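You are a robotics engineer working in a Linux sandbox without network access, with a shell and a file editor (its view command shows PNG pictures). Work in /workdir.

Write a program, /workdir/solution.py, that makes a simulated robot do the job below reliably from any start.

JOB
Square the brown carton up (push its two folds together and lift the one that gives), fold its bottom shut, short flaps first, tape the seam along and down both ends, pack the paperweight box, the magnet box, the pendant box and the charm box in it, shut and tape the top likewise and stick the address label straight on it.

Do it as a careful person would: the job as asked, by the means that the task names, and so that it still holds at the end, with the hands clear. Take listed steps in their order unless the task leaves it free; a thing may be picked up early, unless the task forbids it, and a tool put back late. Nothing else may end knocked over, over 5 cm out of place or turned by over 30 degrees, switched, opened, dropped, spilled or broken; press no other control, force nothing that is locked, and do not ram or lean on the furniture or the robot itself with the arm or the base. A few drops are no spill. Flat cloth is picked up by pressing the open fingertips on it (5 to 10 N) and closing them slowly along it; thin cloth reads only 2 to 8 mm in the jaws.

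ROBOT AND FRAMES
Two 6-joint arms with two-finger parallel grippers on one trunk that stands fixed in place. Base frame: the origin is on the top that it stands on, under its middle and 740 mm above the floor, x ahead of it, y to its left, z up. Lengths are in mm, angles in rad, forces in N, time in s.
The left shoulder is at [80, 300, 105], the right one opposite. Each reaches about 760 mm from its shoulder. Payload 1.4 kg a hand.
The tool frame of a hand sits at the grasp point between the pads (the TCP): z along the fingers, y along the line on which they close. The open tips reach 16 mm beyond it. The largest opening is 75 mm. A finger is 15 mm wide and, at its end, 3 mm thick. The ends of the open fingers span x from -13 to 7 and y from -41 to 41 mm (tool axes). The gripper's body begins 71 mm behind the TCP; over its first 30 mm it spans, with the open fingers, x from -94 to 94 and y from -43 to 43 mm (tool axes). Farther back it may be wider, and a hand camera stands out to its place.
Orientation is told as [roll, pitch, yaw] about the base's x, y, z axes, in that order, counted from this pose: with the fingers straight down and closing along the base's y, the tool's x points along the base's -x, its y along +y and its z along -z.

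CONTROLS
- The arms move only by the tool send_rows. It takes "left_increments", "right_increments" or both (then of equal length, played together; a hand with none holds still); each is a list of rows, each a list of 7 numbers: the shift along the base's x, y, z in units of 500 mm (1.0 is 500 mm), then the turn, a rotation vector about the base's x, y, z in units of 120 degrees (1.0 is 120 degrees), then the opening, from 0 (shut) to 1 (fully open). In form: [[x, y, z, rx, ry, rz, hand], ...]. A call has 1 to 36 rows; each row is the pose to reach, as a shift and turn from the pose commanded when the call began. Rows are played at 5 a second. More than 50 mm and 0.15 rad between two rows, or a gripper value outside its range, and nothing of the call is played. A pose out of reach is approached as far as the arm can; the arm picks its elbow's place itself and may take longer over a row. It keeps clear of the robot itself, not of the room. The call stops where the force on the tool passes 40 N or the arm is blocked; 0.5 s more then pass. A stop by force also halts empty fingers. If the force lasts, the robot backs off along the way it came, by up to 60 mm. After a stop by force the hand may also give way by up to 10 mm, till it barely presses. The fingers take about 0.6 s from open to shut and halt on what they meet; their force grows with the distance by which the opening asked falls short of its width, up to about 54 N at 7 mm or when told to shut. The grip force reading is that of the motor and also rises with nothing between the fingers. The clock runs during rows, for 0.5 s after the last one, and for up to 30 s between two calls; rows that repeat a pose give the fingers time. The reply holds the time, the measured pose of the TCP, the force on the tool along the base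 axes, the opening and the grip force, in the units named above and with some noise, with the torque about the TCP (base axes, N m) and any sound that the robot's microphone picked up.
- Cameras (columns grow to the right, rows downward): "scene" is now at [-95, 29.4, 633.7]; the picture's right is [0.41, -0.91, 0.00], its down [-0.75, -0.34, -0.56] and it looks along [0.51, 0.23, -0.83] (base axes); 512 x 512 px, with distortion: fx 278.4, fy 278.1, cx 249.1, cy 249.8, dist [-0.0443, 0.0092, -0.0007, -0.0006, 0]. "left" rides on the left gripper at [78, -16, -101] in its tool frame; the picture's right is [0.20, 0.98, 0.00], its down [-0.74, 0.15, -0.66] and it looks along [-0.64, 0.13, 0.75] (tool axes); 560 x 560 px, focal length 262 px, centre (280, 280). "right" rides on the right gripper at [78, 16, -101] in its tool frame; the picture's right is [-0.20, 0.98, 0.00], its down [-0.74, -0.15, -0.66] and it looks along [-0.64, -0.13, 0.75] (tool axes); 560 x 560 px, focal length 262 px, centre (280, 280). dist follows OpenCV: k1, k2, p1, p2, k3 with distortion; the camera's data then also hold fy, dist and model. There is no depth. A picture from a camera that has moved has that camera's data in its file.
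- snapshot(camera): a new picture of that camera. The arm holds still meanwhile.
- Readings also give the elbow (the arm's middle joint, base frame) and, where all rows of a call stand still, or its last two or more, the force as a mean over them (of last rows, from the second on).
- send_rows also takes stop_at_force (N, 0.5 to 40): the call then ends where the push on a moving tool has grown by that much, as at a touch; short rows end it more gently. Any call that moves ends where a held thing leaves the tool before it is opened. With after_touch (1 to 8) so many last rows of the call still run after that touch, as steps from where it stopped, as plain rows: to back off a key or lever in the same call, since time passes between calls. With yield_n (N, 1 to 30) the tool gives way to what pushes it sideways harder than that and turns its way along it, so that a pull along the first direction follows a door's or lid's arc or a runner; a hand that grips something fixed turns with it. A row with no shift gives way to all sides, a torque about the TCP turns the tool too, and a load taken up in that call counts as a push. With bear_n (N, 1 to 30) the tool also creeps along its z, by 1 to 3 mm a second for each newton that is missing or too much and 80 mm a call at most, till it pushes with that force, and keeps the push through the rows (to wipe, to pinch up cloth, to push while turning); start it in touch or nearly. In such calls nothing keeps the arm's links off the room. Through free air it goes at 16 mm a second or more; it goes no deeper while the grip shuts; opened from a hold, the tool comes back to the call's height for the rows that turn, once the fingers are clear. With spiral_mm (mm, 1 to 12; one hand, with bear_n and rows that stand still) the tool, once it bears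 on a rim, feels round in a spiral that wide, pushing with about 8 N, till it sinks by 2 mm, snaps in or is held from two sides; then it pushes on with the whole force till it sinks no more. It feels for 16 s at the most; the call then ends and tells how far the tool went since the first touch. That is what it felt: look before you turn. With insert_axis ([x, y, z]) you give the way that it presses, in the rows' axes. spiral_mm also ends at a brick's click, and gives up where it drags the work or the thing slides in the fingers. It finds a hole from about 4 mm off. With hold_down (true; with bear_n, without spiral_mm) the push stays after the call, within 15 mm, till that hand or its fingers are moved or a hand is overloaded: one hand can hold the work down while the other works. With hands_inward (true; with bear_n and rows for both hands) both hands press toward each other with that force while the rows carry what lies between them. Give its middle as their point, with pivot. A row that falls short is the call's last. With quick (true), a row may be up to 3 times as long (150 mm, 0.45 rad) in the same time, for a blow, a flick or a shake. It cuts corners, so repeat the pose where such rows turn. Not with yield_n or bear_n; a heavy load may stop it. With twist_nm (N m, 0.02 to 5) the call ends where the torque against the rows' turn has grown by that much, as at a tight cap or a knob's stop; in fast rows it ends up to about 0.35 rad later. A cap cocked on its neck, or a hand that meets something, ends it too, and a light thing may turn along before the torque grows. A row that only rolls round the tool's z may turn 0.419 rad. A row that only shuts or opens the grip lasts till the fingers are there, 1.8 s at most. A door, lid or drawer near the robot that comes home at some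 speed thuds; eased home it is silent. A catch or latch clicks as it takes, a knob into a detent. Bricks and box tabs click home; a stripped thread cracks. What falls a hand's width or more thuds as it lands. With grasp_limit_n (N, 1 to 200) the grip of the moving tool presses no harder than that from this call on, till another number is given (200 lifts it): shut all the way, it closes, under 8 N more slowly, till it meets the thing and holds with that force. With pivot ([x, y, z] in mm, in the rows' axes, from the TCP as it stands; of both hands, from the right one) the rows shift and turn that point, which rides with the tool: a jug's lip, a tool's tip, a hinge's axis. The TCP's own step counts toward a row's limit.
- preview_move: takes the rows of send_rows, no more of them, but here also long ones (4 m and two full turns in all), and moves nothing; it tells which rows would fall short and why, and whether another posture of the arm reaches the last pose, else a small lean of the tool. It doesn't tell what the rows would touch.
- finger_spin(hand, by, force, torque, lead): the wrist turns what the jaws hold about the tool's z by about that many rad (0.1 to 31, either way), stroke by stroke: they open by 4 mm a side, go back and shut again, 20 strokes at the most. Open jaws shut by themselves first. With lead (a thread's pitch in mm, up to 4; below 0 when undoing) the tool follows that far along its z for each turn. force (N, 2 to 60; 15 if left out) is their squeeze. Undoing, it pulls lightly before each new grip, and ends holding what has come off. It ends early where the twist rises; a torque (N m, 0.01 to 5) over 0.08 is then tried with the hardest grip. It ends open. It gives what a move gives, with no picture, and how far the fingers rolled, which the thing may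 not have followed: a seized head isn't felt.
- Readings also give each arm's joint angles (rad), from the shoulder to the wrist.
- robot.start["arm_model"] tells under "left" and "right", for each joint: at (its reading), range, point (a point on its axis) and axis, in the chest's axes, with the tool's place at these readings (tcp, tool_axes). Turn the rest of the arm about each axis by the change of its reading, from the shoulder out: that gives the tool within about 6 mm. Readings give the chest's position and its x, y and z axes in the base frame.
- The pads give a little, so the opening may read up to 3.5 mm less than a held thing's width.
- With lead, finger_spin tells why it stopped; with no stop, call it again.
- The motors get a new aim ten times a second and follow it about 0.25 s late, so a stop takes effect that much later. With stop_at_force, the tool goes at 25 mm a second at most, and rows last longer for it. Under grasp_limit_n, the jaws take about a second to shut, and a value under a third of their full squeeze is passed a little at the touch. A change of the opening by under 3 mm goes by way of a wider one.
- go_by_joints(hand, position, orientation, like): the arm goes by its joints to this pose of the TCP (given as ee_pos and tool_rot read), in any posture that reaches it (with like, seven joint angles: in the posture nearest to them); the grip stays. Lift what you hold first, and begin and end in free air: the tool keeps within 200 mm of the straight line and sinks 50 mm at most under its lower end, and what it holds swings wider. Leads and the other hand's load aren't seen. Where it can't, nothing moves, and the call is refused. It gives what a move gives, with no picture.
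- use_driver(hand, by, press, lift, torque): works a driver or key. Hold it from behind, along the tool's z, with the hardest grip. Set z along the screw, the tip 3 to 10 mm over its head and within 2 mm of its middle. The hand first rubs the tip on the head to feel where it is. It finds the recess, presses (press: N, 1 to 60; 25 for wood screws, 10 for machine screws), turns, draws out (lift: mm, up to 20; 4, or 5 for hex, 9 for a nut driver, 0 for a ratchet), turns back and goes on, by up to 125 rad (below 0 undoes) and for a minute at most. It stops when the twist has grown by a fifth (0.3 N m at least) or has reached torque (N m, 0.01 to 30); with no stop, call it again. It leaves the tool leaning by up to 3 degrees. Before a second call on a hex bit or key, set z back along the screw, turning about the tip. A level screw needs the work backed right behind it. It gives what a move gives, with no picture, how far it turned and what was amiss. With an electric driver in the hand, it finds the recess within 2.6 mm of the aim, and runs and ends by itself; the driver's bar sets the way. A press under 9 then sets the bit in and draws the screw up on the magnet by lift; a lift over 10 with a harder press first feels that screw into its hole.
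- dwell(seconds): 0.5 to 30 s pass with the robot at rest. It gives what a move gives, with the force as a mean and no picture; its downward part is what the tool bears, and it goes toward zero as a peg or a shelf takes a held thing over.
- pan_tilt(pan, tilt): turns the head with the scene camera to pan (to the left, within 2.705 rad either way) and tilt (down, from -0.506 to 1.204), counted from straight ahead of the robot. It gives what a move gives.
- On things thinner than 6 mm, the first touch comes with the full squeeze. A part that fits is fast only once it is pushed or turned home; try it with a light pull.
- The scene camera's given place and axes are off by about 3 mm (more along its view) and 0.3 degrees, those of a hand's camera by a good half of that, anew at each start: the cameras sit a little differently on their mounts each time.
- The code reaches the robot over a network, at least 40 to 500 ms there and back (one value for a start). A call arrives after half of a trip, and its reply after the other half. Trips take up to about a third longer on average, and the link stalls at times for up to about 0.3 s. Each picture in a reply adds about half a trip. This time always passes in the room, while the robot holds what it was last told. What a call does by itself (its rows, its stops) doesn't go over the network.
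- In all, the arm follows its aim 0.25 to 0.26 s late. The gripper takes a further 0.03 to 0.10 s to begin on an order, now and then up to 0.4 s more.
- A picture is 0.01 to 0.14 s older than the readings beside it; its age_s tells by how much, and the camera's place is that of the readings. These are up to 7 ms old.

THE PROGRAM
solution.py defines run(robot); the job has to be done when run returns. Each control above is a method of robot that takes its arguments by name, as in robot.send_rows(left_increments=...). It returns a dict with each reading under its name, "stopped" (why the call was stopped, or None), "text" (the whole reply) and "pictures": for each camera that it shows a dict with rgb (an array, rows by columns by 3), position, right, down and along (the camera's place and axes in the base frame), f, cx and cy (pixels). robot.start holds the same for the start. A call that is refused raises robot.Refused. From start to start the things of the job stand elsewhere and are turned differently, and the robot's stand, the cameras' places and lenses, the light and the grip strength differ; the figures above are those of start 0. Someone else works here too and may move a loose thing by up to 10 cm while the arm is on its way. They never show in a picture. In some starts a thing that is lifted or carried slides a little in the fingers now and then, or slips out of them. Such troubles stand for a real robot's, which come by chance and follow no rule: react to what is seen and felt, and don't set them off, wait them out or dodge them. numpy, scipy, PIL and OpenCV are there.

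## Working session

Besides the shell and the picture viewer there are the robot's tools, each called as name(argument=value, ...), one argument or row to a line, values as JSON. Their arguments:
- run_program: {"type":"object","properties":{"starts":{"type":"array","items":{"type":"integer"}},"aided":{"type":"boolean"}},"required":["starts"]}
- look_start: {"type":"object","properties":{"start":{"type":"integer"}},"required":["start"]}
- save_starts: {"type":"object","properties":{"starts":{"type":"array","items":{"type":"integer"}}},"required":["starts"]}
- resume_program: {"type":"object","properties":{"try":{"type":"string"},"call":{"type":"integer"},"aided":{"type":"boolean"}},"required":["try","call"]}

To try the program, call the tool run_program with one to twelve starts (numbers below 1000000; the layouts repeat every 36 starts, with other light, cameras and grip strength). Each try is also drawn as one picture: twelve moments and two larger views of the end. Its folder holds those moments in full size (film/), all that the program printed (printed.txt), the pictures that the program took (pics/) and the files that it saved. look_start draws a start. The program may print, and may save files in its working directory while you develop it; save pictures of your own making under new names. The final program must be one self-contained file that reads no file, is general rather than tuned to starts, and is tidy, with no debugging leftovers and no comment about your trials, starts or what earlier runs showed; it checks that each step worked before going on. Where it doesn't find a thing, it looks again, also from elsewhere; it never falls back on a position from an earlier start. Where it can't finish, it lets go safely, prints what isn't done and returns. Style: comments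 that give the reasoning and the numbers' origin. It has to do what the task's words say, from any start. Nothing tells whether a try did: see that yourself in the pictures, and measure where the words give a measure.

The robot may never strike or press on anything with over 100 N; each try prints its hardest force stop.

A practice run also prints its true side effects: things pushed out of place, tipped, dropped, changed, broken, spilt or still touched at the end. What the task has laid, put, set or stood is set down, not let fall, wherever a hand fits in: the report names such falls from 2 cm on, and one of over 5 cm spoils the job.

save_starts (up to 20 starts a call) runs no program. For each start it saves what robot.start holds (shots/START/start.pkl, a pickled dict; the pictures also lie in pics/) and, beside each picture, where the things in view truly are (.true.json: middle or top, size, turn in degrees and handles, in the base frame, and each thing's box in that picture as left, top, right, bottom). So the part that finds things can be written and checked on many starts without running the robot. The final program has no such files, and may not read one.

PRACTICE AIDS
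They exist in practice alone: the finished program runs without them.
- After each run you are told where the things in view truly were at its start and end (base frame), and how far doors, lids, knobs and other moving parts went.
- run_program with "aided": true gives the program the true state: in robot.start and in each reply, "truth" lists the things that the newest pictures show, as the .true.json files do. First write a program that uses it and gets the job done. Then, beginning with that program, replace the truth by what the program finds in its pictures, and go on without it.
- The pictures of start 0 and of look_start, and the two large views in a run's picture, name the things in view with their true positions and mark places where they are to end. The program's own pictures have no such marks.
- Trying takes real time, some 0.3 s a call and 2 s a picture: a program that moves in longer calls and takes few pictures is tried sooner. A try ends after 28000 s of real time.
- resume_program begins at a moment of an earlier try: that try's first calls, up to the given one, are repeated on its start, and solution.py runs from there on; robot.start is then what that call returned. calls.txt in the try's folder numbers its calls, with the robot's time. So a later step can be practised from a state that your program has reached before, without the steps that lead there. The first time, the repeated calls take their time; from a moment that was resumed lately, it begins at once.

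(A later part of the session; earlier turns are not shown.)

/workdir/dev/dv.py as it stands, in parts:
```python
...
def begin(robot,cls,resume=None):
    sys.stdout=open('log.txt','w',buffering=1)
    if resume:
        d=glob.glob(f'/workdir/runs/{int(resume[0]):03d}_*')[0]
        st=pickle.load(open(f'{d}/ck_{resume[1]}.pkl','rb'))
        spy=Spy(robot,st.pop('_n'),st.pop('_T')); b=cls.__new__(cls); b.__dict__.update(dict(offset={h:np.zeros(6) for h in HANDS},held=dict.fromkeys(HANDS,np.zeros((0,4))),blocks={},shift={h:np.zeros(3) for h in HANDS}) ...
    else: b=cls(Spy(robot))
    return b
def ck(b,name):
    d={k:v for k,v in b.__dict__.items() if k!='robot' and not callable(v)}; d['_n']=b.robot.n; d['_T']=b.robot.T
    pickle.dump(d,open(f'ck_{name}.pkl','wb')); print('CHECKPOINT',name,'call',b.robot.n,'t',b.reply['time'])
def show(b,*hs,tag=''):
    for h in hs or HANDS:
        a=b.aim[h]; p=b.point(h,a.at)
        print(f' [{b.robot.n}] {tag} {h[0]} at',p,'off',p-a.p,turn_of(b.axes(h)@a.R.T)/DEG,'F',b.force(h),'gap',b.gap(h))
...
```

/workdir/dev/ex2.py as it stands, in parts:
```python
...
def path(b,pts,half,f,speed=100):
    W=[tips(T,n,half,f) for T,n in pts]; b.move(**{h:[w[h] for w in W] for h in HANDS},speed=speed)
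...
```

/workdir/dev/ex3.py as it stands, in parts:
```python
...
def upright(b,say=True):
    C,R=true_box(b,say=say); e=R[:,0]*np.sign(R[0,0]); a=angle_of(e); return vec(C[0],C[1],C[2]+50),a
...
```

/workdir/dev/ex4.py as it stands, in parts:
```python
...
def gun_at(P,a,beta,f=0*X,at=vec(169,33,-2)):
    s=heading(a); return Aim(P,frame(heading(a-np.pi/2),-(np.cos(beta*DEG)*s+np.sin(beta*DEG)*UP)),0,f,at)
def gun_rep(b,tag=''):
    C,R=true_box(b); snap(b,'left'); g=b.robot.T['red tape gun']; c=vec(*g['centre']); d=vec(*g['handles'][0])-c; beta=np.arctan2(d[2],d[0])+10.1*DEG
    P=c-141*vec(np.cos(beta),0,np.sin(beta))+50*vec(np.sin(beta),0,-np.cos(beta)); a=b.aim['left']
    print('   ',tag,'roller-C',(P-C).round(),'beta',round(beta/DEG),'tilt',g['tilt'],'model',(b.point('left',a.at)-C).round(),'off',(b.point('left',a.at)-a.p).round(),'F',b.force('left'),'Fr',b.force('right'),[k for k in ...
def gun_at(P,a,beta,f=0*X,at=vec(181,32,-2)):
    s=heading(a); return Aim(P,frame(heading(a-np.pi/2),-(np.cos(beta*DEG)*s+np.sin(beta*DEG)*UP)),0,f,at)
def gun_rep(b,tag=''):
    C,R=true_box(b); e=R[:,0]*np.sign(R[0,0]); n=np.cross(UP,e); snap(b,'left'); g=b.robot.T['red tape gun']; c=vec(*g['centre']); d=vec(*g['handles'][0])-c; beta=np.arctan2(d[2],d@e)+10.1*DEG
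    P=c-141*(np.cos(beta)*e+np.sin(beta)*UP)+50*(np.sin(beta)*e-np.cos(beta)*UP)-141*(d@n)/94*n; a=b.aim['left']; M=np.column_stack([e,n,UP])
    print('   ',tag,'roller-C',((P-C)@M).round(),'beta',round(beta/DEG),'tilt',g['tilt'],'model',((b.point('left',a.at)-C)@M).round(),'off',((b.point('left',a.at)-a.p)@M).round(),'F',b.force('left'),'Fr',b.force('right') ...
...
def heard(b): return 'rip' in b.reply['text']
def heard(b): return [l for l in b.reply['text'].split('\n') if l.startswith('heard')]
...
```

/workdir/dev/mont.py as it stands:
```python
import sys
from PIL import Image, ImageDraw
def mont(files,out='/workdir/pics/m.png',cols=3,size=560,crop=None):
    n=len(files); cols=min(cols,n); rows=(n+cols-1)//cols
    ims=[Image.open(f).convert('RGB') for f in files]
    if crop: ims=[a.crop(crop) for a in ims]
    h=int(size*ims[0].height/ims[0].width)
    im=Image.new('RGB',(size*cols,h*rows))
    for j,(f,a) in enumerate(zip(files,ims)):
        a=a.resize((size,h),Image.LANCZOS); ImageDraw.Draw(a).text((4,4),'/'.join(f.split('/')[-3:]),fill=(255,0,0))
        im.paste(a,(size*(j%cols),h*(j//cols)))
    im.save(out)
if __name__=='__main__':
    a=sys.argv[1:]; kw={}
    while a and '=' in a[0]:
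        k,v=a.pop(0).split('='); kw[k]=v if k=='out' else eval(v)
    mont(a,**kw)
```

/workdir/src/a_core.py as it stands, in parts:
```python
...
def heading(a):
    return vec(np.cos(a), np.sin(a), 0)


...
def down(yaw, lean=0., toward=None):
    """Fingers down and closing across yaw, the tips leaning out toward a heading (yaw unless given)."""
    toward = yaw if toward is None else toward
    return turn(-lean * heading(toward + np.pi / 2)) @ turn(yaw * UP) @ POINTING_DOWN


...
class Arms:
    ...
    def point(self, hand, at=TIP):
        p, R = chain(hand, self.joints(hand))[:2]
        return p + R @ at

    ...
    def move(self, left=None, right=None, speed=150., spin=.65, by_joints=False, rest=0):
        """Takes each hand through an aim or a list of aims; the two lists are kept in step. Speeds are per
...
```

```bash
cd /workdir && cat dev/ex1.py dev/ex2.py dev/ex3.py dev/mock.py; cat runs/056_start13/log.txt
```

```text
from dv import *
def flat(b):
    t=b.robot.fresh.get('brown carton') or b.robot.fresh['inside']; a=t['yaw']*DEG; u=heading(a); w=heading(a-np.pi/2)
    return vec(*t['top'][:2],0)-45.5*w if 'top' in t else vec(*t['centre'][:2],0),a,u,w
PARK={'left':Aim([230,470,200],down(.8,.6)),'right':Aim([230,-470,200],down(-.8,.6))}
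def gun_aim(c,a): return Aim(vec(*c[:2],12)-40*heading(a)-18*heading(a+np.pi/2),down(a+np.pi),60)
def park_gun(b):
    g=b.robot.T['red tape gun']; A=gun_aim(g['centre'],g['yaw']*DEG); B=gun_aim([230,480],np.pi)
    b.move(left=A.but(90*UP),by_joints=True); b.move(left=A,speed=100); b.grip('left',0)
    b.load['left']=(4.5,vec(45,0,0))
    b.move(left=[A.but(110*UP,gap=0),A.but(110*UP+130*X,gap=0),B.but(110*UP+110*X,gap=0),B.but(110*UP,gap=0)]); b.move(left=B.but(gap=0),speed=80)
    b.load['left']=None; b.grip('left',60); b.move(left=B.but(110*UP))
def drag(b,c1,a1):
    c,a,u,w=flat(b)
    def pose(c,a,z,f):
        u=heading(a); m=c+70*u
        return {h:Aim(m+s*100*u+z*UP,down(a-np.pi/2,.25,bearing(h,m)),70,-f*UP) for h,s in zip(HANDS,(1,-1))}
    b.move(**pose(c,a,80,0),by_joints=True); b.move(**pose(c,a,10,0),speed=100); b.move(**pose(c,a,10,5)); show(b)
    goal=pose(c1,a1,10,5); b.move(**goal,speed=80)
    for _ in range(2): b.move(**{h:b.aim[h].but((goal[h].p-b.point(h))*vec(1,1,0)) for h in HANDS},speed=80)
    show(b); b.move(**{h:goal[h].but(p=b.point(h),push=0*X) for h in HANDS}); b.move(**pose(c1,a1,70,0))
def pop(b,gap=7,lean=45):
    c,a,u,w=flat(b); A,B=c-100*u,c+240*u
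    dirs={'left':a+np.pi+15*DEG,'right':a-25*DEG}; inw={'left':-u,'right':u}
    R={h:down(dirs[h]+(np.pi/2 if h=='left' else -np.pi/2),(lean if h=='left' else 42)*DEG,dirs[h]) for h in HANDS}
    aim={'left':Aim(B+14*u+4*UP,R['left'],gap),'right':Aim(A-14*u+2*UP,R['right'],0)}
    b.move(**{h:aim[h].but(50*UP) for h in HANDS},by_joints=True)
    b.move(**{h:aim[h].but(push=-2*UP) for h in HANDS},speed=80); show(b)
    for h in HANDS: aim[h].p[2]=b.point(h)[2]
    for h in HANDS: aim[h].p=b.point(h)
    r=aim['right']; b.move(left=aim['left'].but(push=-2*UP),right=r.but(7*UP)); show(b,'right')
    b.move(right=r.but(10*u+4*UP),speed=40); show(b,'right')
    dz=r.p[2]+2-b.point('right')[2]
    b.move(right=r.but(50*u+(4+dz)*UP),speed=50); show(b)
    b.move(right=r.but(p=vec(*b.point('right')[:2],r.p[2]),push=2*u-3*UP)); show(b); angles(b)
    P={h:b.point(h) for h in HANDS}; d0=norm(P['left']-P['right']); print('d0',d0)
    def at(t,f,lift=0):
        t=t*DEG; pb=P['left']+140*((np.cos(t)-1)*u+np.sin(t)*UP)+lift*UP; d=unit(pb-P['right'])
        return dict(left=aim['left'].but(p=pb,push=-f*d),right=aim['right'].but(p=P['right'],push=f*d-1*UP))
    def theta(): return np.arccos(np.clip(((340-d0+norm(b.point('left')-b.point('right')))**2-200**2-140**2)/56000,-1,1))/DEG
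    b.move(**at(0,10)); 
    for f in (12,16,20,24):
        b.move(**at(0,f,25),speed=100); print(f,'theta',theta()); show(b); angles(b)
        if theta()>25: break
    for t,f in ((30,14),(50,10),(70,8),(90,6)):
        b.move(**at(t,f,4),speed=100); print(t,'theta',theta()); show(b); angles(b)
    b.P=P
def overbend(b,top=137):
    u=heading(92*DEG); L=b.aim['left']; hinge=vec(286,-163,2)+100*u; hinge[0]=b.point('left')[0]
    def at(t,gap,f,lean,inn=0):
        d=np.cos(t*DEG)*u+np.sin(t*DEG)*UP; dirn=angle_of(-u)+15*DEG
        R=down(dirn+np.pi/2,lean*DEG,dirn)
        return Aim(hinge+142*d+inn*R[:,2],R,gap,f)
    b.move(left=at(100,30,-5*UP-2*u,40,10),speed=60); show(b); angles(b)
    r=b.aim['right']; b.move(right=[r.but(-30*u+8*UP,push=0*X),r.but(-130*u+60*UP,push=0*X)],speed=150); show(b); angles(b)
    for t in (112,124,top):
        b.move(left=at(t,30,-4*UP-1.5*u,40-(t-100)*.4,7),speed=60); show(b,'left'); angles(b)
    b.move(left=[at(115,30,0*X,30,0),at(95,30,0*X,30,-20)],speed=60); show(b,'left'); angles(b)
    b.move(left=b.aim['left'].but(80*u+20*UP)); angles(b)
    b.call('dwell',seconds=10); angles(b)
from ex1 import *
from geo import *
def true_box(b,cam='scene',say=True):
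    """centre, axes: ex right wall -> left wall, ey front -> back, ez toward top flaps"""
    snap(b,cam); T=b.robot.fresh; M=[];P=[]
    th=[T[k]['now'] if k!='back wall' else 180-T[k]['now'] for k in('left wall','right wall','back wall') if k in T][0]*DEG
    s=71.5*vec(-np.cos(th),np.sin(th),0)
    PARTS={'brown carton':('centre',-s),'back wall':('centre',s),'left wall':('centre',101.5*X),'right wall':('centre',-101.5*X)}
    for e,z in(('top',UP),('bottom',-UP)):
        PARTS.update({f'front {e} flap':('pivot',-s+50*z),f'back {e} flap':('pivot',s+50*z),f'left {e} flap':('pivot',101.5*X+47*z),f'right {e} flap':('pivot',-101.5*X+47*z)})
    for k,(key,m) in PARTS.items():
        if k in T: M.append(m); P.append(T[k][key])
    M=np.array(M,float);P=np.array(P,float)
    R=Rotation.align_vectors(P-P.mean(0),M-M.mean(0))[0].as_matrix(); C=P.mean(0)-R@M.mean(0)
    if say: print('   BOX',C.round(),'ex',np.round(R[:,0]*100),'ez',np.round(R[:,2]*100),'th',round(th/DEG),' '.join(''.join(x[0] for x in k.split()[:2])+f"={t['now']:.0f}" for k,t in sorted(T.items()) if 'flap' in k and abs(t['now'])>2))
    return C,R
SQ={'left':down(-10*DEG,50*DEG,-70*DEG),'right':down(0,60*DEG,60*DEG)}
def tips(T,n,half,f,R=SQ): return {h:Aim(T+s*half*n,R[h],0,-s*f*n) for h,s in zip(HANDS,(1,-1))}
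def take(b,T,n,half,f=5):
    b.move(**{h:a.but(90*UP) for h,a in tips(T,n,half+30,0).items()},by_joints=True,speed=220)
    b.move(**tips(T,n,half+15,0)); b.move(**tips(T,n,half,2),speed=60)
    half=(b.point('left')-b.point('right'))@n/2
    b.move(**tips(T,n,half,f)); show(b); print('half',half); return half
def path(b,pts,half,f,speed=100):
    W=[tips(T,n,half,f) for T,n in pts]; b.move(**{h:[w[h] for w in W] for h in HANDS},speed=speed)
def let_go(b,T,n,half):
    b.move(**tips(T,n,half+30,0),speed=80)
def rep(b):
    C,R=true_box(b); print('    tips in box',*[((b.point(h)-C)@R).round() for h in HANDS],'F',*[b.force(h) for h in HANDS])
def rollA(b,f=6,bias=18):
    C,R=true_box(b); n=unit(R[:,0]*np.sign(R[1,0])*207+bias*UP); T=C-36*R[:,2]-28*UP
    half=take(b,T,n,104,f); rep(b)
    def N(rho): return unit(207*Y+bias*(turn(-rho*DEG*Y)@UP))
    path(b,[(vec(350,-120,T[2]+3),N(0))],half,f); rep(b)
    for x,z,rho in((350,100,22),(340,140,48),(325,160,80),(315,166,90)):
        path(b,[(vec(x,-120,z),N(rho))],half,f); rep(b)
    path(b,[(vec(315,-120,152),N(90))],half,f,60); rep(b)
    let_go(b,vec(315,-120,156),N(90),half); true_box(b)
def slide(b,to,z=135,f=4):
    C,R=true_box(b); n=R[:,0]*np.sign(R[1,0]); T=vec(C[0],C[1],z)+35*heading(angle_of(n)-np.pi/2); to=(to[0]+35,to[1])
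    b.move(**tips(T,n,125,0)); b.move(**tips(T,n,104,2),speed=60); half=(b.point('left')-b.point('right'))@n/2
    b.move(**tips(T,n,half,f)); path(b,[(vec(*to,z),Y)],half,f); rep(b); let_go(b,vec(*to,z),Y,half)
def shorts(b,top=115,hold=10,zh=47):
    C,R=true_box(b); n=R[:,0]*np.sign(R[1,0]); a=angle_of(n)-np.pi/2
    def at(phi,f=0,off=0,rho=48):
        W={}; p=phi*DEG
        for h,s in zip(HANDS,(1,-1)):
            out=s*np.cos(p)*n+np.sin(p)*UP; P=C+s*101.5*n+zh*UP+rho*(-s*np.sin(p)*n+np.cos(p)*UP)+(3+off)*out-(np.interp(phi,(0,90),(10,28)))*heading(a)
            inw=np.interp(phi,(0,90,135),(50,18,-3))*DEG; fw=np.interp(phi,(0,60,90,135),(35,20,8,0) if h=='right' else (0,0,0,0))*DEG
            z=unit(-UP-s*n*np.tan(inw)+heading(a)*np.tan(fw)); W[h]=leaned(h,Aim(P,frame(z,-heading(a)),0,-f*out))
        return W
    def go(*ws,**k): b.move(**{h:[w[h] for w in ws] for h in HANDS},**k)
    go(at(0,0,22),by_joints=True); go(at(0,0),at(20,2),at(45,2.5),speed=70); rep(b)
    go(at(70,2.5),at(90,2.5),speed=70); rep(b); show(b)
    go(at(top,2.5),speed=70); rep(b); show(b)
    b.call('dwell',seconds=hold); rep(b)
    go(at(100),at(85),at(60),speed=60); rep(b); go(at(30,0,30)); rep(b)
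def leaned(h,a,want=.12):
    """lean the tool outward till the wrist pitch is in range"""
    for d in range(0,70,2):
        R=turn(-d*DEG*heading(bearing(h,a.p)+np.pi/2))@a.R; q,m=joints_for(h,a.p-R@a.at,R)
        if HIGH[3]-q[3]>want and q[2]>.35: break
    return a.but(R=R)
def yaw_by_flap(b,to):
    C,R=true_box(b); n=R[:,0]*np.sign(R[1,0]); a=angle_of(n)-np.pi/2; C=C*vec(1,1,0)
    def at(C,a,g): return Aim(C+71.5*heading(a)+212*UP,down(a-np.pi/2,50*DEG),g)
    b.move(right=b.aim['right'].but(-70*Y+20*UP),left=b.aim['left'].but(60*UP+30*Y))
    b.move(left=at(C,a,60).back(70),by_joints=True); b.move(left=at(C,a,60),speed=100); b.grip('left',0); show(b,'left')
    b.move(left=[at(C+t*(vec(*to,0)-C),a+t*(np.pi/2-a),0) for t in(.25,.5,.75,1)]); rep(b); show(b,'left')
    b.grip('left',50); b.move(left=b.aim['left'].back(70)); rep(b)
def longs(b,top=95,f=3.5):
    C,R=true_box(b); n=R[:,1]*np.sign(R[1,1]); a=angle_of(n)-np.pi/2
    def at(phi,f=0,off=0,rho=48):
        W={}; p=phi*DEG
        for h,s in zip(HANDS,(1,-1)):
            out=s*np.cos(p)*n+np.sin(p)*UP; P=C+s*71.5*n+50*UP+rho*(-s*np.sin(p)*n+np.cos(p)*UP)+(3+off)*out
            inw=np.interp(phi,(0,90),(55,40))*DEG; fw=np.interp(phi,(0,90),(35,20) if h=='right' else (0,0))*DEG
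            z=unit(-UP-s*n*np.tan(inw)+heading(a)*np.tan(fw)); W[h]=leaned(h,Aim(P,frame(z,-heading(a)),0,-f*out))
        return W
    def go(*ws,**k): b.move(**{h:[w[h] for w in ws] for h in HANDS},**k)
    go(at(0,0,25),by_joints=True); go(at(0,0),at(15,f),speed=70); rep(b); go(at(40,f),speed=70); rep(b)
    go(at(70,f),at(top,f),speed=70); rep(b); show(b)
    go(at(85),at(60),speed=60); rep(b); go(at(30,0,30)); rep(b)
from ex2 import *
def upright(b,say=True):
    C,R=true_box(b,say=say); e=R[:,0]*np.sign(R[0,0]); a=angle_of(e); return vec(C[0],C[1],C[2]+50),a
def long_aim(h,C,a,phi,f=0,off=0,rho=50,along=0):
    e,n=heading(a),heading(a+np.pi/2); s=1 if h=='left' else -1; p=phi*DEG
    out=s*np.cos(p)*n+np.sin(p)*UP; P=C+s*71.5*n+rho*(-s*np.sin(p)*n+np.cos(p)*UP)+(3+off)*out+along*e
    inw=np.interp(phi,(0,90),(55,45))*DEG; fw=np.interp(phi,(0,90),(35,25) if h=='right' else (0,0))*DEG
    z=unit(-UP-s*n*np.tan(inw)+e*np.tan(fw)); return leaned(h,Aim(P,frame(z,-e),0,-f*out))
def longs2(b):
    C,a=upright(b); e,n=heading(a),heading(a+np.pi/2)
    H=Aim(C+54*e+11*n-20*UP,down(a+184*DEG,36.5*DEG,a-15*DEG),0,-3*UP)
    L=lambda *x,**k:long_aim('right',C,a,*x,**k)
    b.move(left=b.aim['left'].but(40*UP+40*Y),right=b.aim['right'].but(-20*Y))
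    b.move(left=H.but(125*UP,push=0*X),right=L(0,0,25),by_joints=True); b.move(left=H,speed=80); rep(b); show(b)
    b.move(right=[L(0),L(20,1.5),L(38,2)],speed=70); rep(b)
    b.move(left=[H.but(40*UP+10*n,push=0*X),H.but(130*UP+10*n,push=0*X)],right=[L(45,2),L(60,2.5)],speed=100); rep(b)
    b.move(right=[L(75,3),L(92,4)],speed=70); rep(b)
    M=lambda *x,**k:long_aim('left',C,a,*x,**k)
    b.move(left=M(0,0,35).but(50*UP),by_joints=True); b.move(left=M(0,0,25)); rep(b)
    b.move(left=[M(0),M(20,1.5),M(45,2),M(70,3),M(92,4)],speed=70); rep(b); show(b)
    b.move(left=[M(80),M(50,0,10),M(40,0,50)],right=[L(80),L(50,0,10),L(40,0,50)]); rep(b)
def holder(C,a,f=10,along=70): return Aim(C+along*heading(a)+2*UP,down(a+25*DEG,20*DEG),60,-f*UP)
def take_gun(b):
    g=b.robot.T['red tape gun']; A=gun_aim(g['centre'],g['yaw']*DEG)
    b.move(left=A.but(140*UP),by_joints=True,speed=200); snap(b); g=b.robot.T['red tape gun']; A=gun_aim(g['centre'],g['yaw']*DEG)
    b.move(left=A.but(60*UP)); b.move(left=A,speed=100); b.grip('left',0); show(b,'left')
    b.load['left']=(4.5,vec(45,0,0)); b.move(left=A.but(130*UP,gap=0))
ROLLER=vec(181,32,-2)
def gun_at(P,a,beta,f=0*X):
    s=heading(a); return Aim(P,frame(heading(a-np.pi/2),-(np.cos(beta*DEG)*s+np.sin(beta*DEG)*UP)),0,f,ROLLER)
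def true_roller(b):
    g=b.robot.fresh.get('red tape gun'); print('   gun',g and {k:v for k,v in g.items() if k not in('name','box','size')}, [k for k in b.robot.fresh if 'tape' in k])
OFF13={'left':vec(-.5,.8,0,-2.5,-.1,-1.7)*DEG,'right':vec(-.9,.4,.8,-1.8,0,-1.4)*DEG}
def cal13(b):
    for h in HANDS: b.set_offset(h,OFF13[h])
    b.blocks.update(feeder=Block((254,299),121*DEG,120,180,78),goods=Block((186,-572),-132*DEG,200,200,50),gun=Block((229,491),0,310,125,60))
def longs2(b):
    C,a=upright(b); e,n=heading(a),heading(a+np.pi/2); b.blocks['carton']=Block(C,a,207,147,C[2]+70)
    H=Aim(C+54*e+11*n-20*UP,down(a+184*DEG,36.5*DEG,a-15*DEG),0,-3*UP)
    L=lambda *x,**k:long_aim('right',C,a,*x,**k)
    b.travel(left=H.but(115*UP,push=0*X),right=L(0,0,25)); b.move(left=H,speed=80); rep(b); show(b); snap(b,'right')
    C,a=upright(b,False)
    b.move(right=[L(0),L(20,1.5)],speed=70); rep(b); show(b)
    b.move(right=[L(38,2)],speed=70); rep(b); show(b); snap(b,'right'); ck(b,'half')
    C,a=upright(b,False)
    b.move(left=[H.but(40*UP+10*n,push=0*X),H.but(130*UP+10*n,push=0*X)],right=[L(45,2),L(60,2.5)],speed=100); rep(b)
    b.move(right=[L(75,3),L(92,4)],speed=70); rep(b); C,a=upright(b,False)
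    M=lambda *x,**k:long_aim('left',C,a,*x,**k)
    b.travel(left=M(0,0,25)); rep(b)
    b.move(left=[M(0),M(20,1.5),M(45,2),M(70,3),M(92,4)],speed=70); rep(b); show(b)
    b.move(left=[M(80),M(50,0,10),M(40,0,50)],right=[L(80),L(50,0,10),L(40,0,50)]); rep(b)
def overfold(b,tops=(135,150,165,178)):
    C,R=true_box(b); n=R[:,0]*np.sign(R[1,0]); a=angle_of(n)-np.pi/2
    def at(phi,f=0,off=0):
        W={}; p=phi*DEG; rho=np.interp(phi,(0,90,150),(55,50,45))
        for h,s in zip(HANDS,(1,-1)):
            out=s*np.cos(p)*n+np.sin(p)*UP; P=C+s*101.5*n+47*UP+rho*(-s*np.sin(p)*n+np.cos(p)*UP)+(4+off)*out-(np.interp(phi,(0,90),(10,22)))*heading(a)
            inw=np.interp(phi,(0,90,135,170),(50,18,0,-10))*DEG; fw=np.interp(phi,(0,60,90,135),(35,20,8,0) if h=='right' else (0,0,0,0))*DEG
            z=unit(-UP-s*n*np.tan(inw)+heading(a)*np.tan(fw)); W[h]=Aim(P,frame(z,-heading(a)),0,-f*out)
        return W
    def go(*ws,**k): b.move(**{h:[w[h] for w in ws] for h in HANDS},**k)
    b.move(**at(0,0,22),by_joints=True); go(at(0,0),at(20,2),at(45,2.5),at(70,2.5),at(90,2.5),at(115,2.5),speed=70); rep(b)
    for t in tops:
        go(at(t,3),speed=70); rep(b); show(b); go(at(t-25),at(100),at(70),speed=70); true_box(b); go(at(100),at(t-15,2),speed=70)
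    go(at(120),at(100),at(70),at(30,0,30)); rep(b)
def longs(b,top=95,f=3.5):
    C,a=upright(b); b.blocks['carton']=Block(C,a,207,147,C[2]+70)
    def at(*x,**k): return {h:long_aim(h,C,a,*x,**k) for h in HANDS}
    def go(*ws,**k): b.move(**{h:[w[h] for w in ws] for h in HANDS},**k)
    b.move(left=b.aim['left'].but(40*UP)); b.travel(**at(0,0,30)); rep(b)
    go(at(0,0),at(15,f*.6),speed=70); rep(b); go(at(40,f*.8),speed=70); rep(b)
    go(at(70,f),at(top,f),speed=70); rep(b); show(b); ck(b,'pressed')
    go(at(85),at(60),speed=60); rep(b); go(at(30,0,30)); rep(b)
"""dry run of solution.py with a perfectly tracking robot and frozen truth: catches reach/syntax errors"""
import sys,os,re; sys.path.insert(0,'/workdir/dev')
import dv; from dv import *
src=open('/workdir/solution.py').read()
class Fake:
    class Refused(Exception): pass
    def __init__(s):
        m=re.search(r"begin\(robot,\w+,\((\d+),'(\w+)'\)",src)
        st=pickle.load(open(glob.glob(f'/workdir/runs/{int(m[1]):03d}_*/ck_{m[2]}.pkl')[0],'rb'))
        s.r=dict(st['reply']); s.truth=list(st['_T'].values()); s.pose={h:chain(h,st['sent'][h]-st.get('offset',dict(left=0,right=0))[h])[:2] for h in HANDS}; s.start=s.rep()
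    def rep(s,**k): return dict(s.r,text='',stopped=None,truth=s.truth,**k)
    def set(s,h,p,R): s.pose[h]=p,R; s.r[h+'_ee_pos']=list(p); s.r[h+'_tool_rot']=Rotation.from_matrix(R@POINTING_DOWN).as_euler('xyz')
    def send_rows(s,**k):
        for h in HANDS:
            if h+'_increments' in k:
                r=np.array(k[h+'_increments'][-1]); p,R=s.pose[h]; s.set(h,p+500*r[:3],turn(r[3:6]*120*DEG)@R); s.r[h+'_gripper_width']=75*r[6]; n=len(k[h+'_increments'])
        s.r['time']+=n/5+.8; return s.rep()
    def snapshot(s,camera): return s.rep(pictures={camera:None})
    def __getattr__(s,n): return lambda **k:s.rep()
if len(sys.argv)>1:
    import ex2; D=eval('dict('+sys.argv[1]+')')
    def tb(b,**k):
        v=D.get(sys._getframe(1).f_code.co_name,list(D.values())[0]); return vec(*v[:3]),frame(-UP if v[2]>100 else UP,heading(v[3]*DEG))
    for m in list(sys.modules.values()):
        if getattr(m,'true_box',None): m.true_box=tb
os.makedirs('/tmp/mock',exist_ok=True); os.chdir('/tmp/mock'); g={}; exec(compile(src,'solution.py','exec'),g); g['run'](Fake())
sys.stdout=sys.__stdout__; t=open('log.txt').read(); i=t.find('Traceback'); print('MOCK',t[i:][-700:] if i>=0 else 'ok '+t[-150:])
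   BOX [317. -64. 121.] ex [98. 20. -0.] ez [  -0.   -0. -100.] th 88 bb=90 fb=90
[-116.   -3.  -46.]
   BOX [318. -64. 121.] ex [98. 21. -0.] ez [  -0.    0. -100.] th 88 bb=90 fb=90
     roller-C [-117.  -11.   -6.] beta 101 tilt 91 model [-117.   -2.    6.] off [ 0. -3.  4.] F [-6.7 -2.5 -1.9] Fr [ 2.2  0.2 11.1] 
-42 [-116.   -2.  -46.] []
  >> 155 heard: rip
-34 [-116.   -1.  -40.] ['heard: rip']
-26 [-115.    0.  -33.] []
  >> 157 heard: rip
-18 [-115.   -0.  -24.] ['heard: rip']
[-120.   -1.  -15.]
  >> 159 heard: rip
[-99.   0.  22.] ['heard: rip']
   BOX [318. -64. 121.] ex [98. 21. -0.] ez [  -0.   -0. -100.] th 88 bb=90 fb=90 rb=90
     roller-C [-100.  -12.   64.] beta 100 tilt 91 model [-99.   1.  74.] off [-1.  0.  4.] F [-0.7 -1.3  5.6] Fr [-1.5 -1.5  9.1] 
  >> 162 heard: rip
[-79.  -1.  21.] ['heard: rip']
  >> 164 heard: rip
[-59.   1.  19.] ['heard: rip']
   BOX [318. -64. 121.] ex [98. 21. -0.] ez [  -0.   -0. -100.] th 88 bb=90 fb=90 rb=90
     roller-C [-65. -12.  65.] beta 71 tilt 92 model [-59.   1.  72.] off [-4.  1.  1.] F [-1.2 -0.8  2.3] Fr [1.9 0.  2.4] 
CHECKPOINT ontop call 166 t 226.3
gap [-25.   2.  21.] []
   BOX [318. -64. 122.] ex [98. 21.  0.] ez [   0.   -0. -100.] th 88 bb=90 fb=90 rb=90
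     roller-C [-33. -11.  65.] beta 61 tilt 91 model [-25.   2.  73.] off [ 0.  2. -1.] F [-3.4  2.5 -6.1] Fr [1.5 1.1 1.6] 
  >> 170 heard: rip
[-8.  2. 17.] ['heard: rip']
   BOX [318. -64. 121.] ex [98. 21. -0.] ez [  -0.   -0. -100.] th 88 bb=90 fb=90 rb=90
     roller-C [-17. -10.  65.] beta 56 tilt 91 model [-9.  2. 69.] off [-3.  2. -1.] F [-4.9  1.3  0. ] Fr [1.8 1.1 2.4] 
  >> 173 heard: rip
5 [11.  1. 17.] ['heard: rip']
   BOX [318. -64. 122.] ex [98. 21. -0.] ez [  -0.   -0. -100.] th 88 bb=90 fb=90 rb=90
     roller-C [  2. -13.  65.] beta 56 tilt 91 model [10.  1. 69.] off [-4.  1.  1.] F [-5.2  1.4 -3.7] Fr [1.2 1.1 2. ] 
  >> 176 heard: rip
4 [32.  0. 17.] ['heard: rip']
   BOX [318. -64. 122.] ex [98. 21. -0.] ez [  -0.    0. -100.] th 88 bb=90 fb=90 rb=90
     roller-C [ 22. -15.  65.] beta 56 tilt 91 model [31.  0. 69.] off [-3.  0.  1.] F [-5.2  2.7 -3.7] Fr [2.4 0.4 2.6] 
3 [53. -1. 17.] []
   BOX [318. -64. 122.] ex [98. 21.  0.] ez [   0.   -0. -100.] th 88 bb=90 fb=90 rb=90
     roller-C [ 44. -16.  65.] beta 56 tilt 91 model [52. -1. 69.] off [-2. -1.  1.] F [-3.7  1.3 -4.3] Fr [2.3 1.  2.4] 
2 [73. -1. 17.] []
   BOX [318. -64. 122.] ex [98. 21.  0.] ez [   0.   -0. -100.] th 88 bb=90 fb=90 rb=90
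     roller-C [ 64. -16.  64.] beta 56 tilt 91 model [73. -1. 69.] off [-2. -1.  1.] F [-5.6  2.1 -5.8] Fr [2.  0.5 1.5] 
```

```bash
cd /workdir && cat dev/cam.py dev/lastpics.py dev/log dev/cloud.py dev/calfit.py; ls runs/056_start13 runs/056_start13/pics; python3 -c "
import json,glob
f=sorted(glob.glob('runs/056_start13/pics/*true.json'))
print(f)
"
```

```text
import json,numpy as np,cv2
from PIL import Image
def load(f):
    f=f.replace('.png','')
    c=json.load(open(f+'.json')); c['rgb']=np.array(Image.open(f+'.png').convert('RGB')); return c
def project(c,P):
    d=np.asarray(P,float)-np.array(c['position']); z=d@np.array(c['along'])
    x=d@np.array(c['right'])/z; y=d@np.array(c['down'])/z
    if 'dist' in c:
        k1,k2,p1,p2,k3=c['dist']; r=x*x+y*y; g=1+k1*r+k2*r*r+k3*r**3
        x,y=x*g+2*p1*x*y+p2*(r+2*x*x),y*g+p1*(r+2*y*y)+2*p2*x*y
    u=np.stack([c['cx']+c['f']*x,c['cy']+c.get('fy',c['f'])*y],-1)
    u[z<=0]=-1e4
    return u
def rect(c,o,ex,ey,xr,yr,s=3,grid=10):
    xs=np.arange(xr[0],xr[1],1/s); ys=np.arange(yr[1],yr[0],-1/s)
    X,Y=np.meshgrid(xs,ys); P=np.array(o)+X[...,None]*np.array(ex)+Y[...,None]*np.array(ey)
    u=project(c,P).astype(np.float32)
    im=cv2.remap(c['rgb'],u[...,0],u[...,1],cv2.INTER_CUBIC)
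    if grid:
        ov=im.copy()
        for x in np.arange(np.ceil(xr[0]/grid)*grid,xr[1],grid):
            i=int((x-xr[0])*s); cv2.line(ov,(i,0),(i,im.shape[0]),(0,0,255) if x%(5*grid)==0 else (0,200,200),1)
            if x%(5*grid)==0: cv2.putText(im,str(int(x)),(i+2,12),0,.45,(255,0,0),1); cv2.putText(ov,str(int(x)),(i+2,12),0,.45,(255,0,0),1)
        for y in np.arange(np.ceil(yr[0]/grid)*grid,yr[1],grid):
            i=int((yr[1]-y)*s); cv2.line(ov,(0,i),(im.shape[1],i),(0,0,255) if y%(5*grid)==0 else (0,200,200),1)
            if y%(5*grid)==0: cv2.putText(im,str(int(y)),(2,i-2),0,.45,(255,0,0),1); cv2.putText(ov,str(int(y)),(2,i-2),0,.45,(255,0,0),1)
        im=cv2.addWeighted(im,.7,ov,.3,0)
    return im
import sys,glob,os
sys.path.insert(0,'/workdir/dev')
from mont import mont
# usage: lastpics.py run# sel [kw]; sel: python slice or list over non-start pictures, optional cam=
a=sys.argv[1:]; d=sorted(glob.glob('/workdir/runs/*'))[-1] if a[0]=='-' else glob.glob(f'/workdir/runs/{int(a[0]):03d}_*')[0]
kw={k:v for k,v in (x.split('=') for x in a[2:])}; cam=kw.pop('cam','')
f=[x for x in sorted(glob.glob(d+f'/pics/*{cam}.png')) if not os.path.basename(x).startswith('000')]
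sel=eval('f['+a[1]+']') if ':' in a[1] else [f[int(i)] for i in a[1].split(',')]
mont(sel,**{k:(v if k=='out' else eval(v)) for k,v in kw.items()}); print(len(f),[os.path.basename(x) for x in sel])
#!/bin/bash
d=$(ls -d /workdir/runs/* | tail -1); echo $d $(date +%H:%M); cat $d/log.txt | cut -c1-${1:-200}
from dv import *
def _finger():
    P=[]
    for z in np.arange(16,-60,-6.):
        x0=np.interp(-z,(-16,0,15,30,43,55,58),(-8,-14,-27,-45,-64,-88,-90)); th=np.interp(-z,(-16,58),(3,26))
        for x in np.linspace(x0,6,max(2,int((6-x0)/14)+2)):
            t=th*np.interp(x,(-90,-45,6),(.55,.95,1)); P+=[(x,0,z),(x,t,z)]
    return np.array(P)
FING=_finger()
def _body(s0):
    P=[(x,y,z) for x in np.linspace(-94,7,9) for y in np.linspace(-43,43,7) for z in(-62,-77,-92) if x in(-94,7) or abs(y)==43 or z==-62]
    P+=[(-44+31*np.cos(t),31*np.sin(t),z) for t in np.arange(0,6.28,.52) for z in(-105,-125,-145,-165,-190)]
    v=[np.array(a) for a in([.2*-s0,.98,0],[-.74,-.15*s0,-.66],[-.64,-.13*s0,.75])]
    P+=[tuple(vec(86,17*s0,-111)+13*(i*v[0]+j*v[1]+k*v[2])) for i in(-1,1) for j in(-1,1) for k in(-1,1)]
    P+=[(x,s0*x/5,-118+d) for x in(0,15,30,45,60) for d in(-6,6)]
    return np.array(P,float)
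BODY={'left':_body(-1),'right':_body(1)}
def hand_pts(h,g=0):
    F=np.vstack([FING+vec(0,g/2,0),FING*vec(1,-1,1)-vec(0,g/2,0)]); return np.vstack([F,BODY[h]])
def world(h,a,g=None):
    """cloud (n,4) of hand+arm, distance of each point from tip level, margin"""
    g=(a.gap or 0) if g is None else g; p=a.p-a.R@a.at; q,m=joints_for(h,p,a.R); _,_,pts,ax=chain(h,q); L=hand_pts(h,g)
    A=[(*(pts[4]),34),(*(pts[4]-40*ax[4]),33),(*pts[3],40),(*(pts[3]+(pts[4]-pts[3])/2),36)]+[(*(pts[3]+t*(pts[2]-pts[3])),33) for t in(.2,.4,.6,.8)]+[(*pts[2],48)]+[(*(pts[2]+t*(pts[1]-pts[2])),38) for t in(.25,.5,.75,1)]+[(*(BASE[h]-60*UP),45)]
    return np.vstack([np.c_[p+L@a.R.T,0*L[:,0]],A]),np.r_[16-L[:,2],[300]*len(A)],m,q
def sd(B,C,R,half):
    d=np.abs((B[:,:3]-C)@R)-half; return np.linalg.norm(np.maximum(d,0),axis=1)+np.minimum(d.max(1),0)-B[:,3]
def plates(C,a,zh,near=0,far=0,right=0,left=0):
    """upright box with seam heading a, long hinge height zh; flap angles deg"""
    e,n=heading(a),heading(a+np.pi/2); C=vec(C[0],C[1],0); P={}
    for k,o,d,w,z,phi in(('near',-e,101.5,67,zh-3,near),('far',e,101.5,67,zh-3,far),('right',-n,71.5,101,zh,right),('left',n,71.5,101,zh,left)):
        t=np.cross(UP,o); r=np.cos(phi*DEG)*UP-np.sin(phi*DEG)*o
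        P[k]=(C+d*o+z*UP+35*r,np.column_stack([t,r,np.cross(t,r)]),vec(w,35,2))
        P[k+'_wall']=(C+d*o+z/2*UP,np.column_stack([t,UP,np.cross(t,UP)]),vec(w+2,z/2,2))
    return P
def others(h,B):
    """clearance to table, mast, own upper arm/base"""
    H=B[:-10]; own=B[-5:]
    return min((B[:-1,2]-B[:-1,3]).min()+8,(np.hypot(B[:,0],B[:,1])-B[:,3]-np.where(B[:,2]<110,50,25)).min(),pair(H,own)-8)
def pair(A,B): return (np.linalg.norm(A[:,None,:3]-B[None,:,:3],axis=2)-A[:,None,3]-B[None,:,3]).min()
def search(f,x0,s,n=1500,seed=0,rounds=5):
    r=np.random.default_rng(seed); best=np.array(x0,float); fb=f(best); s=np.array(s,float)
    for k in range(rounds):
        for i in range(n//rounds):
            x=best+s*r.normal(size=len(s))*(r.random(len(s))<.6); v=f(x)
            if v>fb: best,fb=x,v
        s*=.55
    return best,fb
from dv import *
from cam import project
from PIL import Image
HUE={'paperweight box':(165,200),'magnet box':(5,26),'pendant box':(58,95),'charm box':(212,245)}
def emblems(rgb):
    hsv=cv2.cvtColor(cv2.GaussianBlur(rgb,(0,0),.7).astype(np.float32)/255,cv2.COLOR_RGB2HSV); out={}
    for k,(a,b) in HUE.items():
        m=(hsv[...,0]>a)&(hsv[...,0]<b)&(hsv[...,1]>(.55 if k[0]=='m' else .35))&(hsv[...,2]>.15)
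        holes,n=ndimage.label(ndimage.binary_fill_holes(m)&~m); c=[]
        for i in range(1,n+1):
            w=holes==i
            if w.sum()>40 and np.median(hsv[w][:,1])<.35 and np.median(hsv[w][:,2])>.55: c.append(np.argwhere(w)[:,::-1]+.0)
        if c: out[k]=max(c,key=len)
    return out
def data(run):
    fn=f'/workdir/runs/{run}/cal2.pkl'
    if os.path.exists(fn): return pickle.load(open(fn,'rb'))
    D=pickle.load(open(f'/workdir/runs/{run}/cal.pkl','rb')); out=[]; F=[f for f in sorted(glob.glob(f'/workdir/runs/{run}/pics/*.png')) if '/000' not in f and 'scene' not in f]
    for d,f in zip(D,F):
        h=d['h']; r=d['reply']; R=Rotation.from_euler('xyz',r[h+'_tool_rot']).as_matrix()@POINTING_DOWN; p=np.array(r[h+'_ee_pos']); q=joints_for(h,p,R)[0]
        c=d['cam']; M=R.T@np.column_stack([c['right'],c['down'],c['along']]); o=R.T@(np.array(c['position'])-p); obs=[]
        for k,px in emblems(np.array(Image.open(f).convert('RGB'))).items():
            if k not in d['truth']: continue
            ray=np.c_[(px+.5-280)/c['f'],np.ones(len(px))]; W=ray@(R@M).T; w=1/np.abs(W[:,2])**3; pl=(W/np.abs(W[:,2:])*w[:,None]).sum(0)@(R@M)
            P=vec(*d['truth'][k]['centre'][:2],48); u=pl[:2]/pl[2]*c['f']+280
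            if norm(project(c,P[None])[0]-u)<60: obs.append((P,u,k))
        out.append(dict(h=h,q=q,p=p,R=R,M=M,o=o,c=c,obs=obs,r=r,n=d['n'],f=f))
    pickle.dump(out,open(fn,'wb')); return out
def resid(d,p,R):
    if not d['obs']: return np.zeros(0)
    A=R@d['M']; c=dict(position=p+R@d['o'],right=A[:,0],down=A[:,1],along=A[:,2],f=d['c']['f'],cx=280,cy=280)
    return (project(c,np.array([o[0] for o in d['obs']]))-[o[1] for o in d['obs']]).ravel()
RUNS=sys.argv[1:] or ('039_start0','039_start2','039_start8')
if __name__=='__main__':
  for run in RUNS:
    D=data(run)
    for h in HANDS:
        E=[d for d in D if d['h']==h]
        for name,n in(('off',6),('off+mount',12)):
            def f(x):
                x=np.r_[x,np.zeros(12-len(x))]; e=[]
                for d in E:
                    p,R=chain(h,d['q']+x[:6]*DEG)[:2]; e.append(resid(d,p+R@x[6:9],R@turn(x[9:12]*DEG)))
                return np.concatenate(e+[x[:6]*.1,x[6:9]*.2,x[9:]*.5])
            r=optimize.least_squares(f,np.zeros(n),loss='soft_l1'); e=f(r.x)[:-12]; e0=f(np.zeros(6))[:-12]
            print(run,h,name,'raw rms',e0.std().round(1),r.x.round(1).tolist(),'rms',e.std().round(2),'90%',np.percentile(abs(e),90).round(2),len(e))
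runs/056_start13:
calls.txt
ck_ontop.pkl
film
film.png
log.txt
pics
printed.txt
solution.py

runs/056_start13/pics:
190_left.json
190_left.png
191_scene.json
191_scene.png
193_scene.json
193_scene.png
194_left.json
194_left.png
201_scene.json
201_scene.png
202_left.json
202_left.png
206_scene.json
206_scene.png
207_left.json
207_left.png
209_scene.json
209_scene.png
210_left.json
210_left.png
212_scene.json
212_scene.png
213_left.json
213_left.png
215_scene.json
215_scene.png
216_left.json
216_left.png
218_scene.json
218_scene.png
219_left.json
219_left.png
221_scene.json
221_scene.png
222_left.json
222_left.png
224_scene.json
224_scene.png
225_left.json
225_left.png
[]
```

```bash
cd /workdir && cat > solution.py <<'E'
import sys; sys.path.insert(0,'/workdir/dev')
from ex4 import *
@guard
def run(robot):
    b=begin(robot,Arms,(56,'ontop'))
    C,a=upright(b); e,n=heading(a),heading(a+np.pi/2); C=C+2.5*UP; M=np.column_stack([e,n,UP])
    G=lambda x,z,beta,f=0*X:gun_at(C+x*e+z*UP,a,beta,f)
    def now(): return ((b.point('left',b.aim['left'].at)-C)@M).round()
    b.move(left=G(55,16,50,-8*UP),speed=60); print(now(),heard(b)); gun_rep(b)
    H=Aim(C-50*e-25*n,down(a+75*DEG,30*DEG),30,-12*UP)
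    b.move(right=[H.but(50*UP-100*n,push=0*X),H.but(30*UP,push=0*X)],by_joints=True); b.move(right=H,speed=60); show(b,'right')
    b.move(left=G(98,14,28,-8*UP),speed=50); print(now(),heard(b)); gun_rep(b)
    b.move(left=[G(98,22,28),G(136,22,22),G(136,-12,18)],speed=60); print('round',now(),heard(b)); gun_rep(b); ck(b,'round')
    b.move(left=G(122,-12,18,-7*e),speed=50,rest=2); print('press',now(),heard(b)); gun_rep(b); x=now()[0]
    for z in (-25,-40,-55):
        b.move(left=G(x,z,15,-7*e),speed=40); print(z,now(),heard(b))
    gun_rep(b); ck(b,'down')
    for be in (25,35,45):
        b.move(left=G(x,-55,be,-6*e),speed=40); print('beta',be,now(),heard(b)); gun_rep(b)
E
python3 dev/mock.py "upright=(317,-64,121,12)"
```

```text
MOCK ^^^^^^^^^^^^^^^^^^^^^^^^^^^^^^^^^^^^^^^^^^^
  File "/workdir/src/a_core.py", line 242, in move
    part = {h: [self.between(h, self.aim[h], last[h], ends[h], (k + 1) / count, by_joints)
                ~~~~~~~~~~~~^^^^^^^^^^^^^^^^^^^^^^^^^^^^^^^^^^^^^^^^^^^^^^^^^^^^^^^^^^^^^^
  File "/workdir/src/a_core.py", line 230, in between
    return self.command(hand, aim) + (1 - t) * (q0 - self.command(hand, start))     # a change of load fades in
           ~~~~~~~~~~~~^^^^^^^^^^^
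  File "/workdir/src/a_core.py", line 218, in command
    raise Trouble(f'the {hand} hand cannot reach {aim.p.round()} {q.round(2)}')
dv.Trouble: the left hand cannot reach [450. -36. 196.] [-0.2  1.2  0.2  0.2  1.1 -1.2]
```

resume_program(
  try="056_start13",
  call=166,
  aided=true,
)

```text
start 13: the program ran to its end; ended at 240 s after 9 calls; force stops 0; side effects: order carton back bottom is still touched; order gun is still touched; picture: runs/057_start13/film.png
truly, at the start (base frame, mm): brown carton middle [247.0, -187.0, 2.0], turned 98.0 degrees; paperweight box middle [182.0, -502.0, 28.0], turned -129.0 degrees; brown carton inside top [292.0, -181.0, 74.0], turned 98.0 degrees; magnet box middle [115.0, -576.0, 28.0], turned -137.0 degrees; pendant box middle [257.0, -568.0, 28.0], turned -134.0 degrees; charm box middle [190.0, -643.0, 28.0], turned -126.0 degrees; address label middle [277.0, 312.0, 75.0], turned 121.0 degrees; brown carton left bottom flap middle [333.0, -205.0, 8.0], turned to 0.0 degrees (shut 90.0, open 0.0); label feeder middle [254.0, 299.0, 38.0], turned 121.0 degrees; brown carton front bottom flap middle [333.0, -175.0, 2.0], turned to 0.0 degrees (shut 90.0, open 0.0); brown carton left wall middle [252.0, -217.0, 8.0], turned to 2.0 degrees (shut 90.0, open 0.0); brown carton left top flap middle [170.0, -229.0, 8.0], turned to 0.0 degrees (shut 90.0, open 0.0); brown carton front top flap middle [162.0, -199.0, 2.0], turned to 0.0 degrees (shut 90.0, open 0.0); red tape gun middle [208.0, 115.0, 29.0], turned -175.0 degrees; brown carton back bottom flap middle [313.0, -37.0, 11.0], turned to 0.0 degrees (shut 90.0, open 0.0); brown carton back wall middle [228.0, -49.0, 11.0], turned to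 178.0 degrees (shut 90.0, open 0.0)
truly, at the end (base frame, mm): brown carton middle [305.0, 6.0, 121.0], turned -168.0 degrees; paperweight box middle [182.0, -502.0, 28.0], turned -129.0 degrees; brown carton inside top [320.0, -64.0, 166.0], turned -168.0 degrees; magnet box middle [115.0, -576.0, 28.0], turned -137.0 degrees; pendant box middle [257.0, -568.0, 28.0], turned -134.0 degrees; address label middle [277.0, 312.0, 75.0], turned 121.0 degrees; brown carton right bottom flap middle [253.0, -79.0, 168.0], turned to 90.0 degrees (shut 90.0, open 0.0); brown carton back bottom flap middle [323.0, -100.0, 172.0], turned to 90.3 degrees (shut 90.0, open 0.0); red tape gun middle [498.0, -40.0, 299.0], turned -168.0 degrees; brown carton right wall middle [218.0, -85.0, 121.0], turned to 88.3 degrees (shut 90.0, open 0.0); brown carton back wall middle [331.0, -135.0, 121.0], turned to 91.7 degrees (shut 90.0, open 0.0); brown carton front bottom flap middle [312.0, -29.0, 172.0], turned to 90.3 degrees (shut 90.0, open 0.0); brown carton right top flap middle [218.0, -85.0, 39.0], turned to 0.1 degrees (shut 90.0, open 0.0); brown carton back top flap middle [330.0, -135.0, 35.0], turned to 0.8 degrees (shut 90.0, open 0.0); brown carton front top flap middle [305.0, 6.0, 35.0], turned to 1.0 degrees (shut 90.0, open 0.0); label feeder middle [254.0, 299.0, 38.0], turned 121.0 degrees
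truly, parts that move: brown carton left bottom flap turns from 90 (shut) to 0 (open) degrees: 0 at the start, 0 to 0 on the way, 0 at the end; brown carton front bottom flap turns from 90 (shut) to 0 (open) degrees: 0 at the start, 0 to 90.3 on the way, 90.3 at the end; brown carton left wall turns from 90 (shut) to 0 (open) degrees: 2 at the start, 2 to 2 on the way, 2 at the end; brown carton left top flap turns from 90 (shut) to 0 (open) degrees: 0 at the start, 0 to 0 on the way, 0 at the end; brown carton front top flap turns from 90 (shut) to 0 (open) degrees: 0 at the start, 0 to 1 on the way, 1 at the end; brown carton back bottom flap turns from 90 (shut) to 0 (open) degrees: 0 at the start, 0 to 90.3 on the way, 90.3 at the end; brown carton back wall turns from 90 (shut) to 0 (open) degrees: 178 at the start, 91.6 to 178 on the way, 91.7 at the end; brown carton right wall turns from 90 (shut) to 0 (open) degrees: 88.1 at the start, 88.1 to 88.4 on the way, 88.3 at the end
```

```bash
cd /workdir && dev/log
```

```text
/workdir/runs/057_start13 00:00
   BOX [318. -64. 121.] ex [98. 21. -0.] ez [  -0.   -0. -100.] th 88 bb=90 fb=90 rb=90
  >> 168 heard: rip, rip
[50.  1. 15.] ['heard: rip, rip']
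   BOX [318. -64. 121.] ex [98. 21. -0.] ez [  -0.   -0. -100.] th 88 bb=90 fb=90 rb=90
     roller-C [ 41. -14.  65.] beta 51 tilt 91 model [50.  1. 68.] off [-5.  1. -1.] F [-7.1  3.1  0.2] Fr [1.9 0.9 1.1] 
 [172]  r at [ 265.8 -111.4  171.6] off [ -8.1 -12.2  -2.3] [-2.9  1.4 -0.3] F [-1.2 -1.7 11.9] gap 29.2
  >> 173 heard: rip
[95.  1. 10.] ['heard: rip']
   BOX [318. -64. 121.] ex [98. 21. -0.] ez [  -0.   -0. -100.] th 88 bb=90 fb=90 rb=90
     roller-C [ 81. -14.  66.] beta 29 tilt 90 model [95.  1. 63.] off [-3.  1. -4.] F [-7.   1.5 -0.4] Fr [-1.6 -2.3 13.8] 
Traceback (most recent call last):
  File "/workdir/dev/dv.py", line 44, in g
    try: f(robot)
         ~^^^^^^^
  File "solution.py", line 13, in run
    b.move(left=[G(98,22,28),G(136,22,22),G(136,-12,18)],speed=60); print('round',now(),heard(b)); gun_rep(b); ck(b,'round')
    ~~~~~~^^^^^^^^^^^^^^^^^^^^^^^^^^^^^^^^^^^^^^^^^^^^^^^^^^^^^^^^
  File "/workdir/src/a_core.py", line 242, in move
    part = {h: [self.between(h, self.aim[h], last[h], ends[h], (k + 1) / count, by_joints)
                ~~~~~~~~~~~~^^^^^^^^^^^^^^^^^^^^^^^^^^^^^^^^^^^^^^^^^^^^^^^^^^^^^^^^^^^^^^
  File "/workdir/src/a_core.py", line 230, in between
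    return self.command(hand, aim) + (1 - t) * (q0 - self.command(hand, start))     # a change of load fades in
           ~~~~~~~~~~~~^^^^^^^^^^^
  File "/workdir/src/a_core.py", line 218, in command
    raise Trouble(f'the {hand} hand cannot reach {aim.p.round()} {q.round(2)}')
dv.Trouble: the left hand cannot reach [451. -36. 196.] [-0.2  1.2  0.2  0.2  1.1 -1.2]
```

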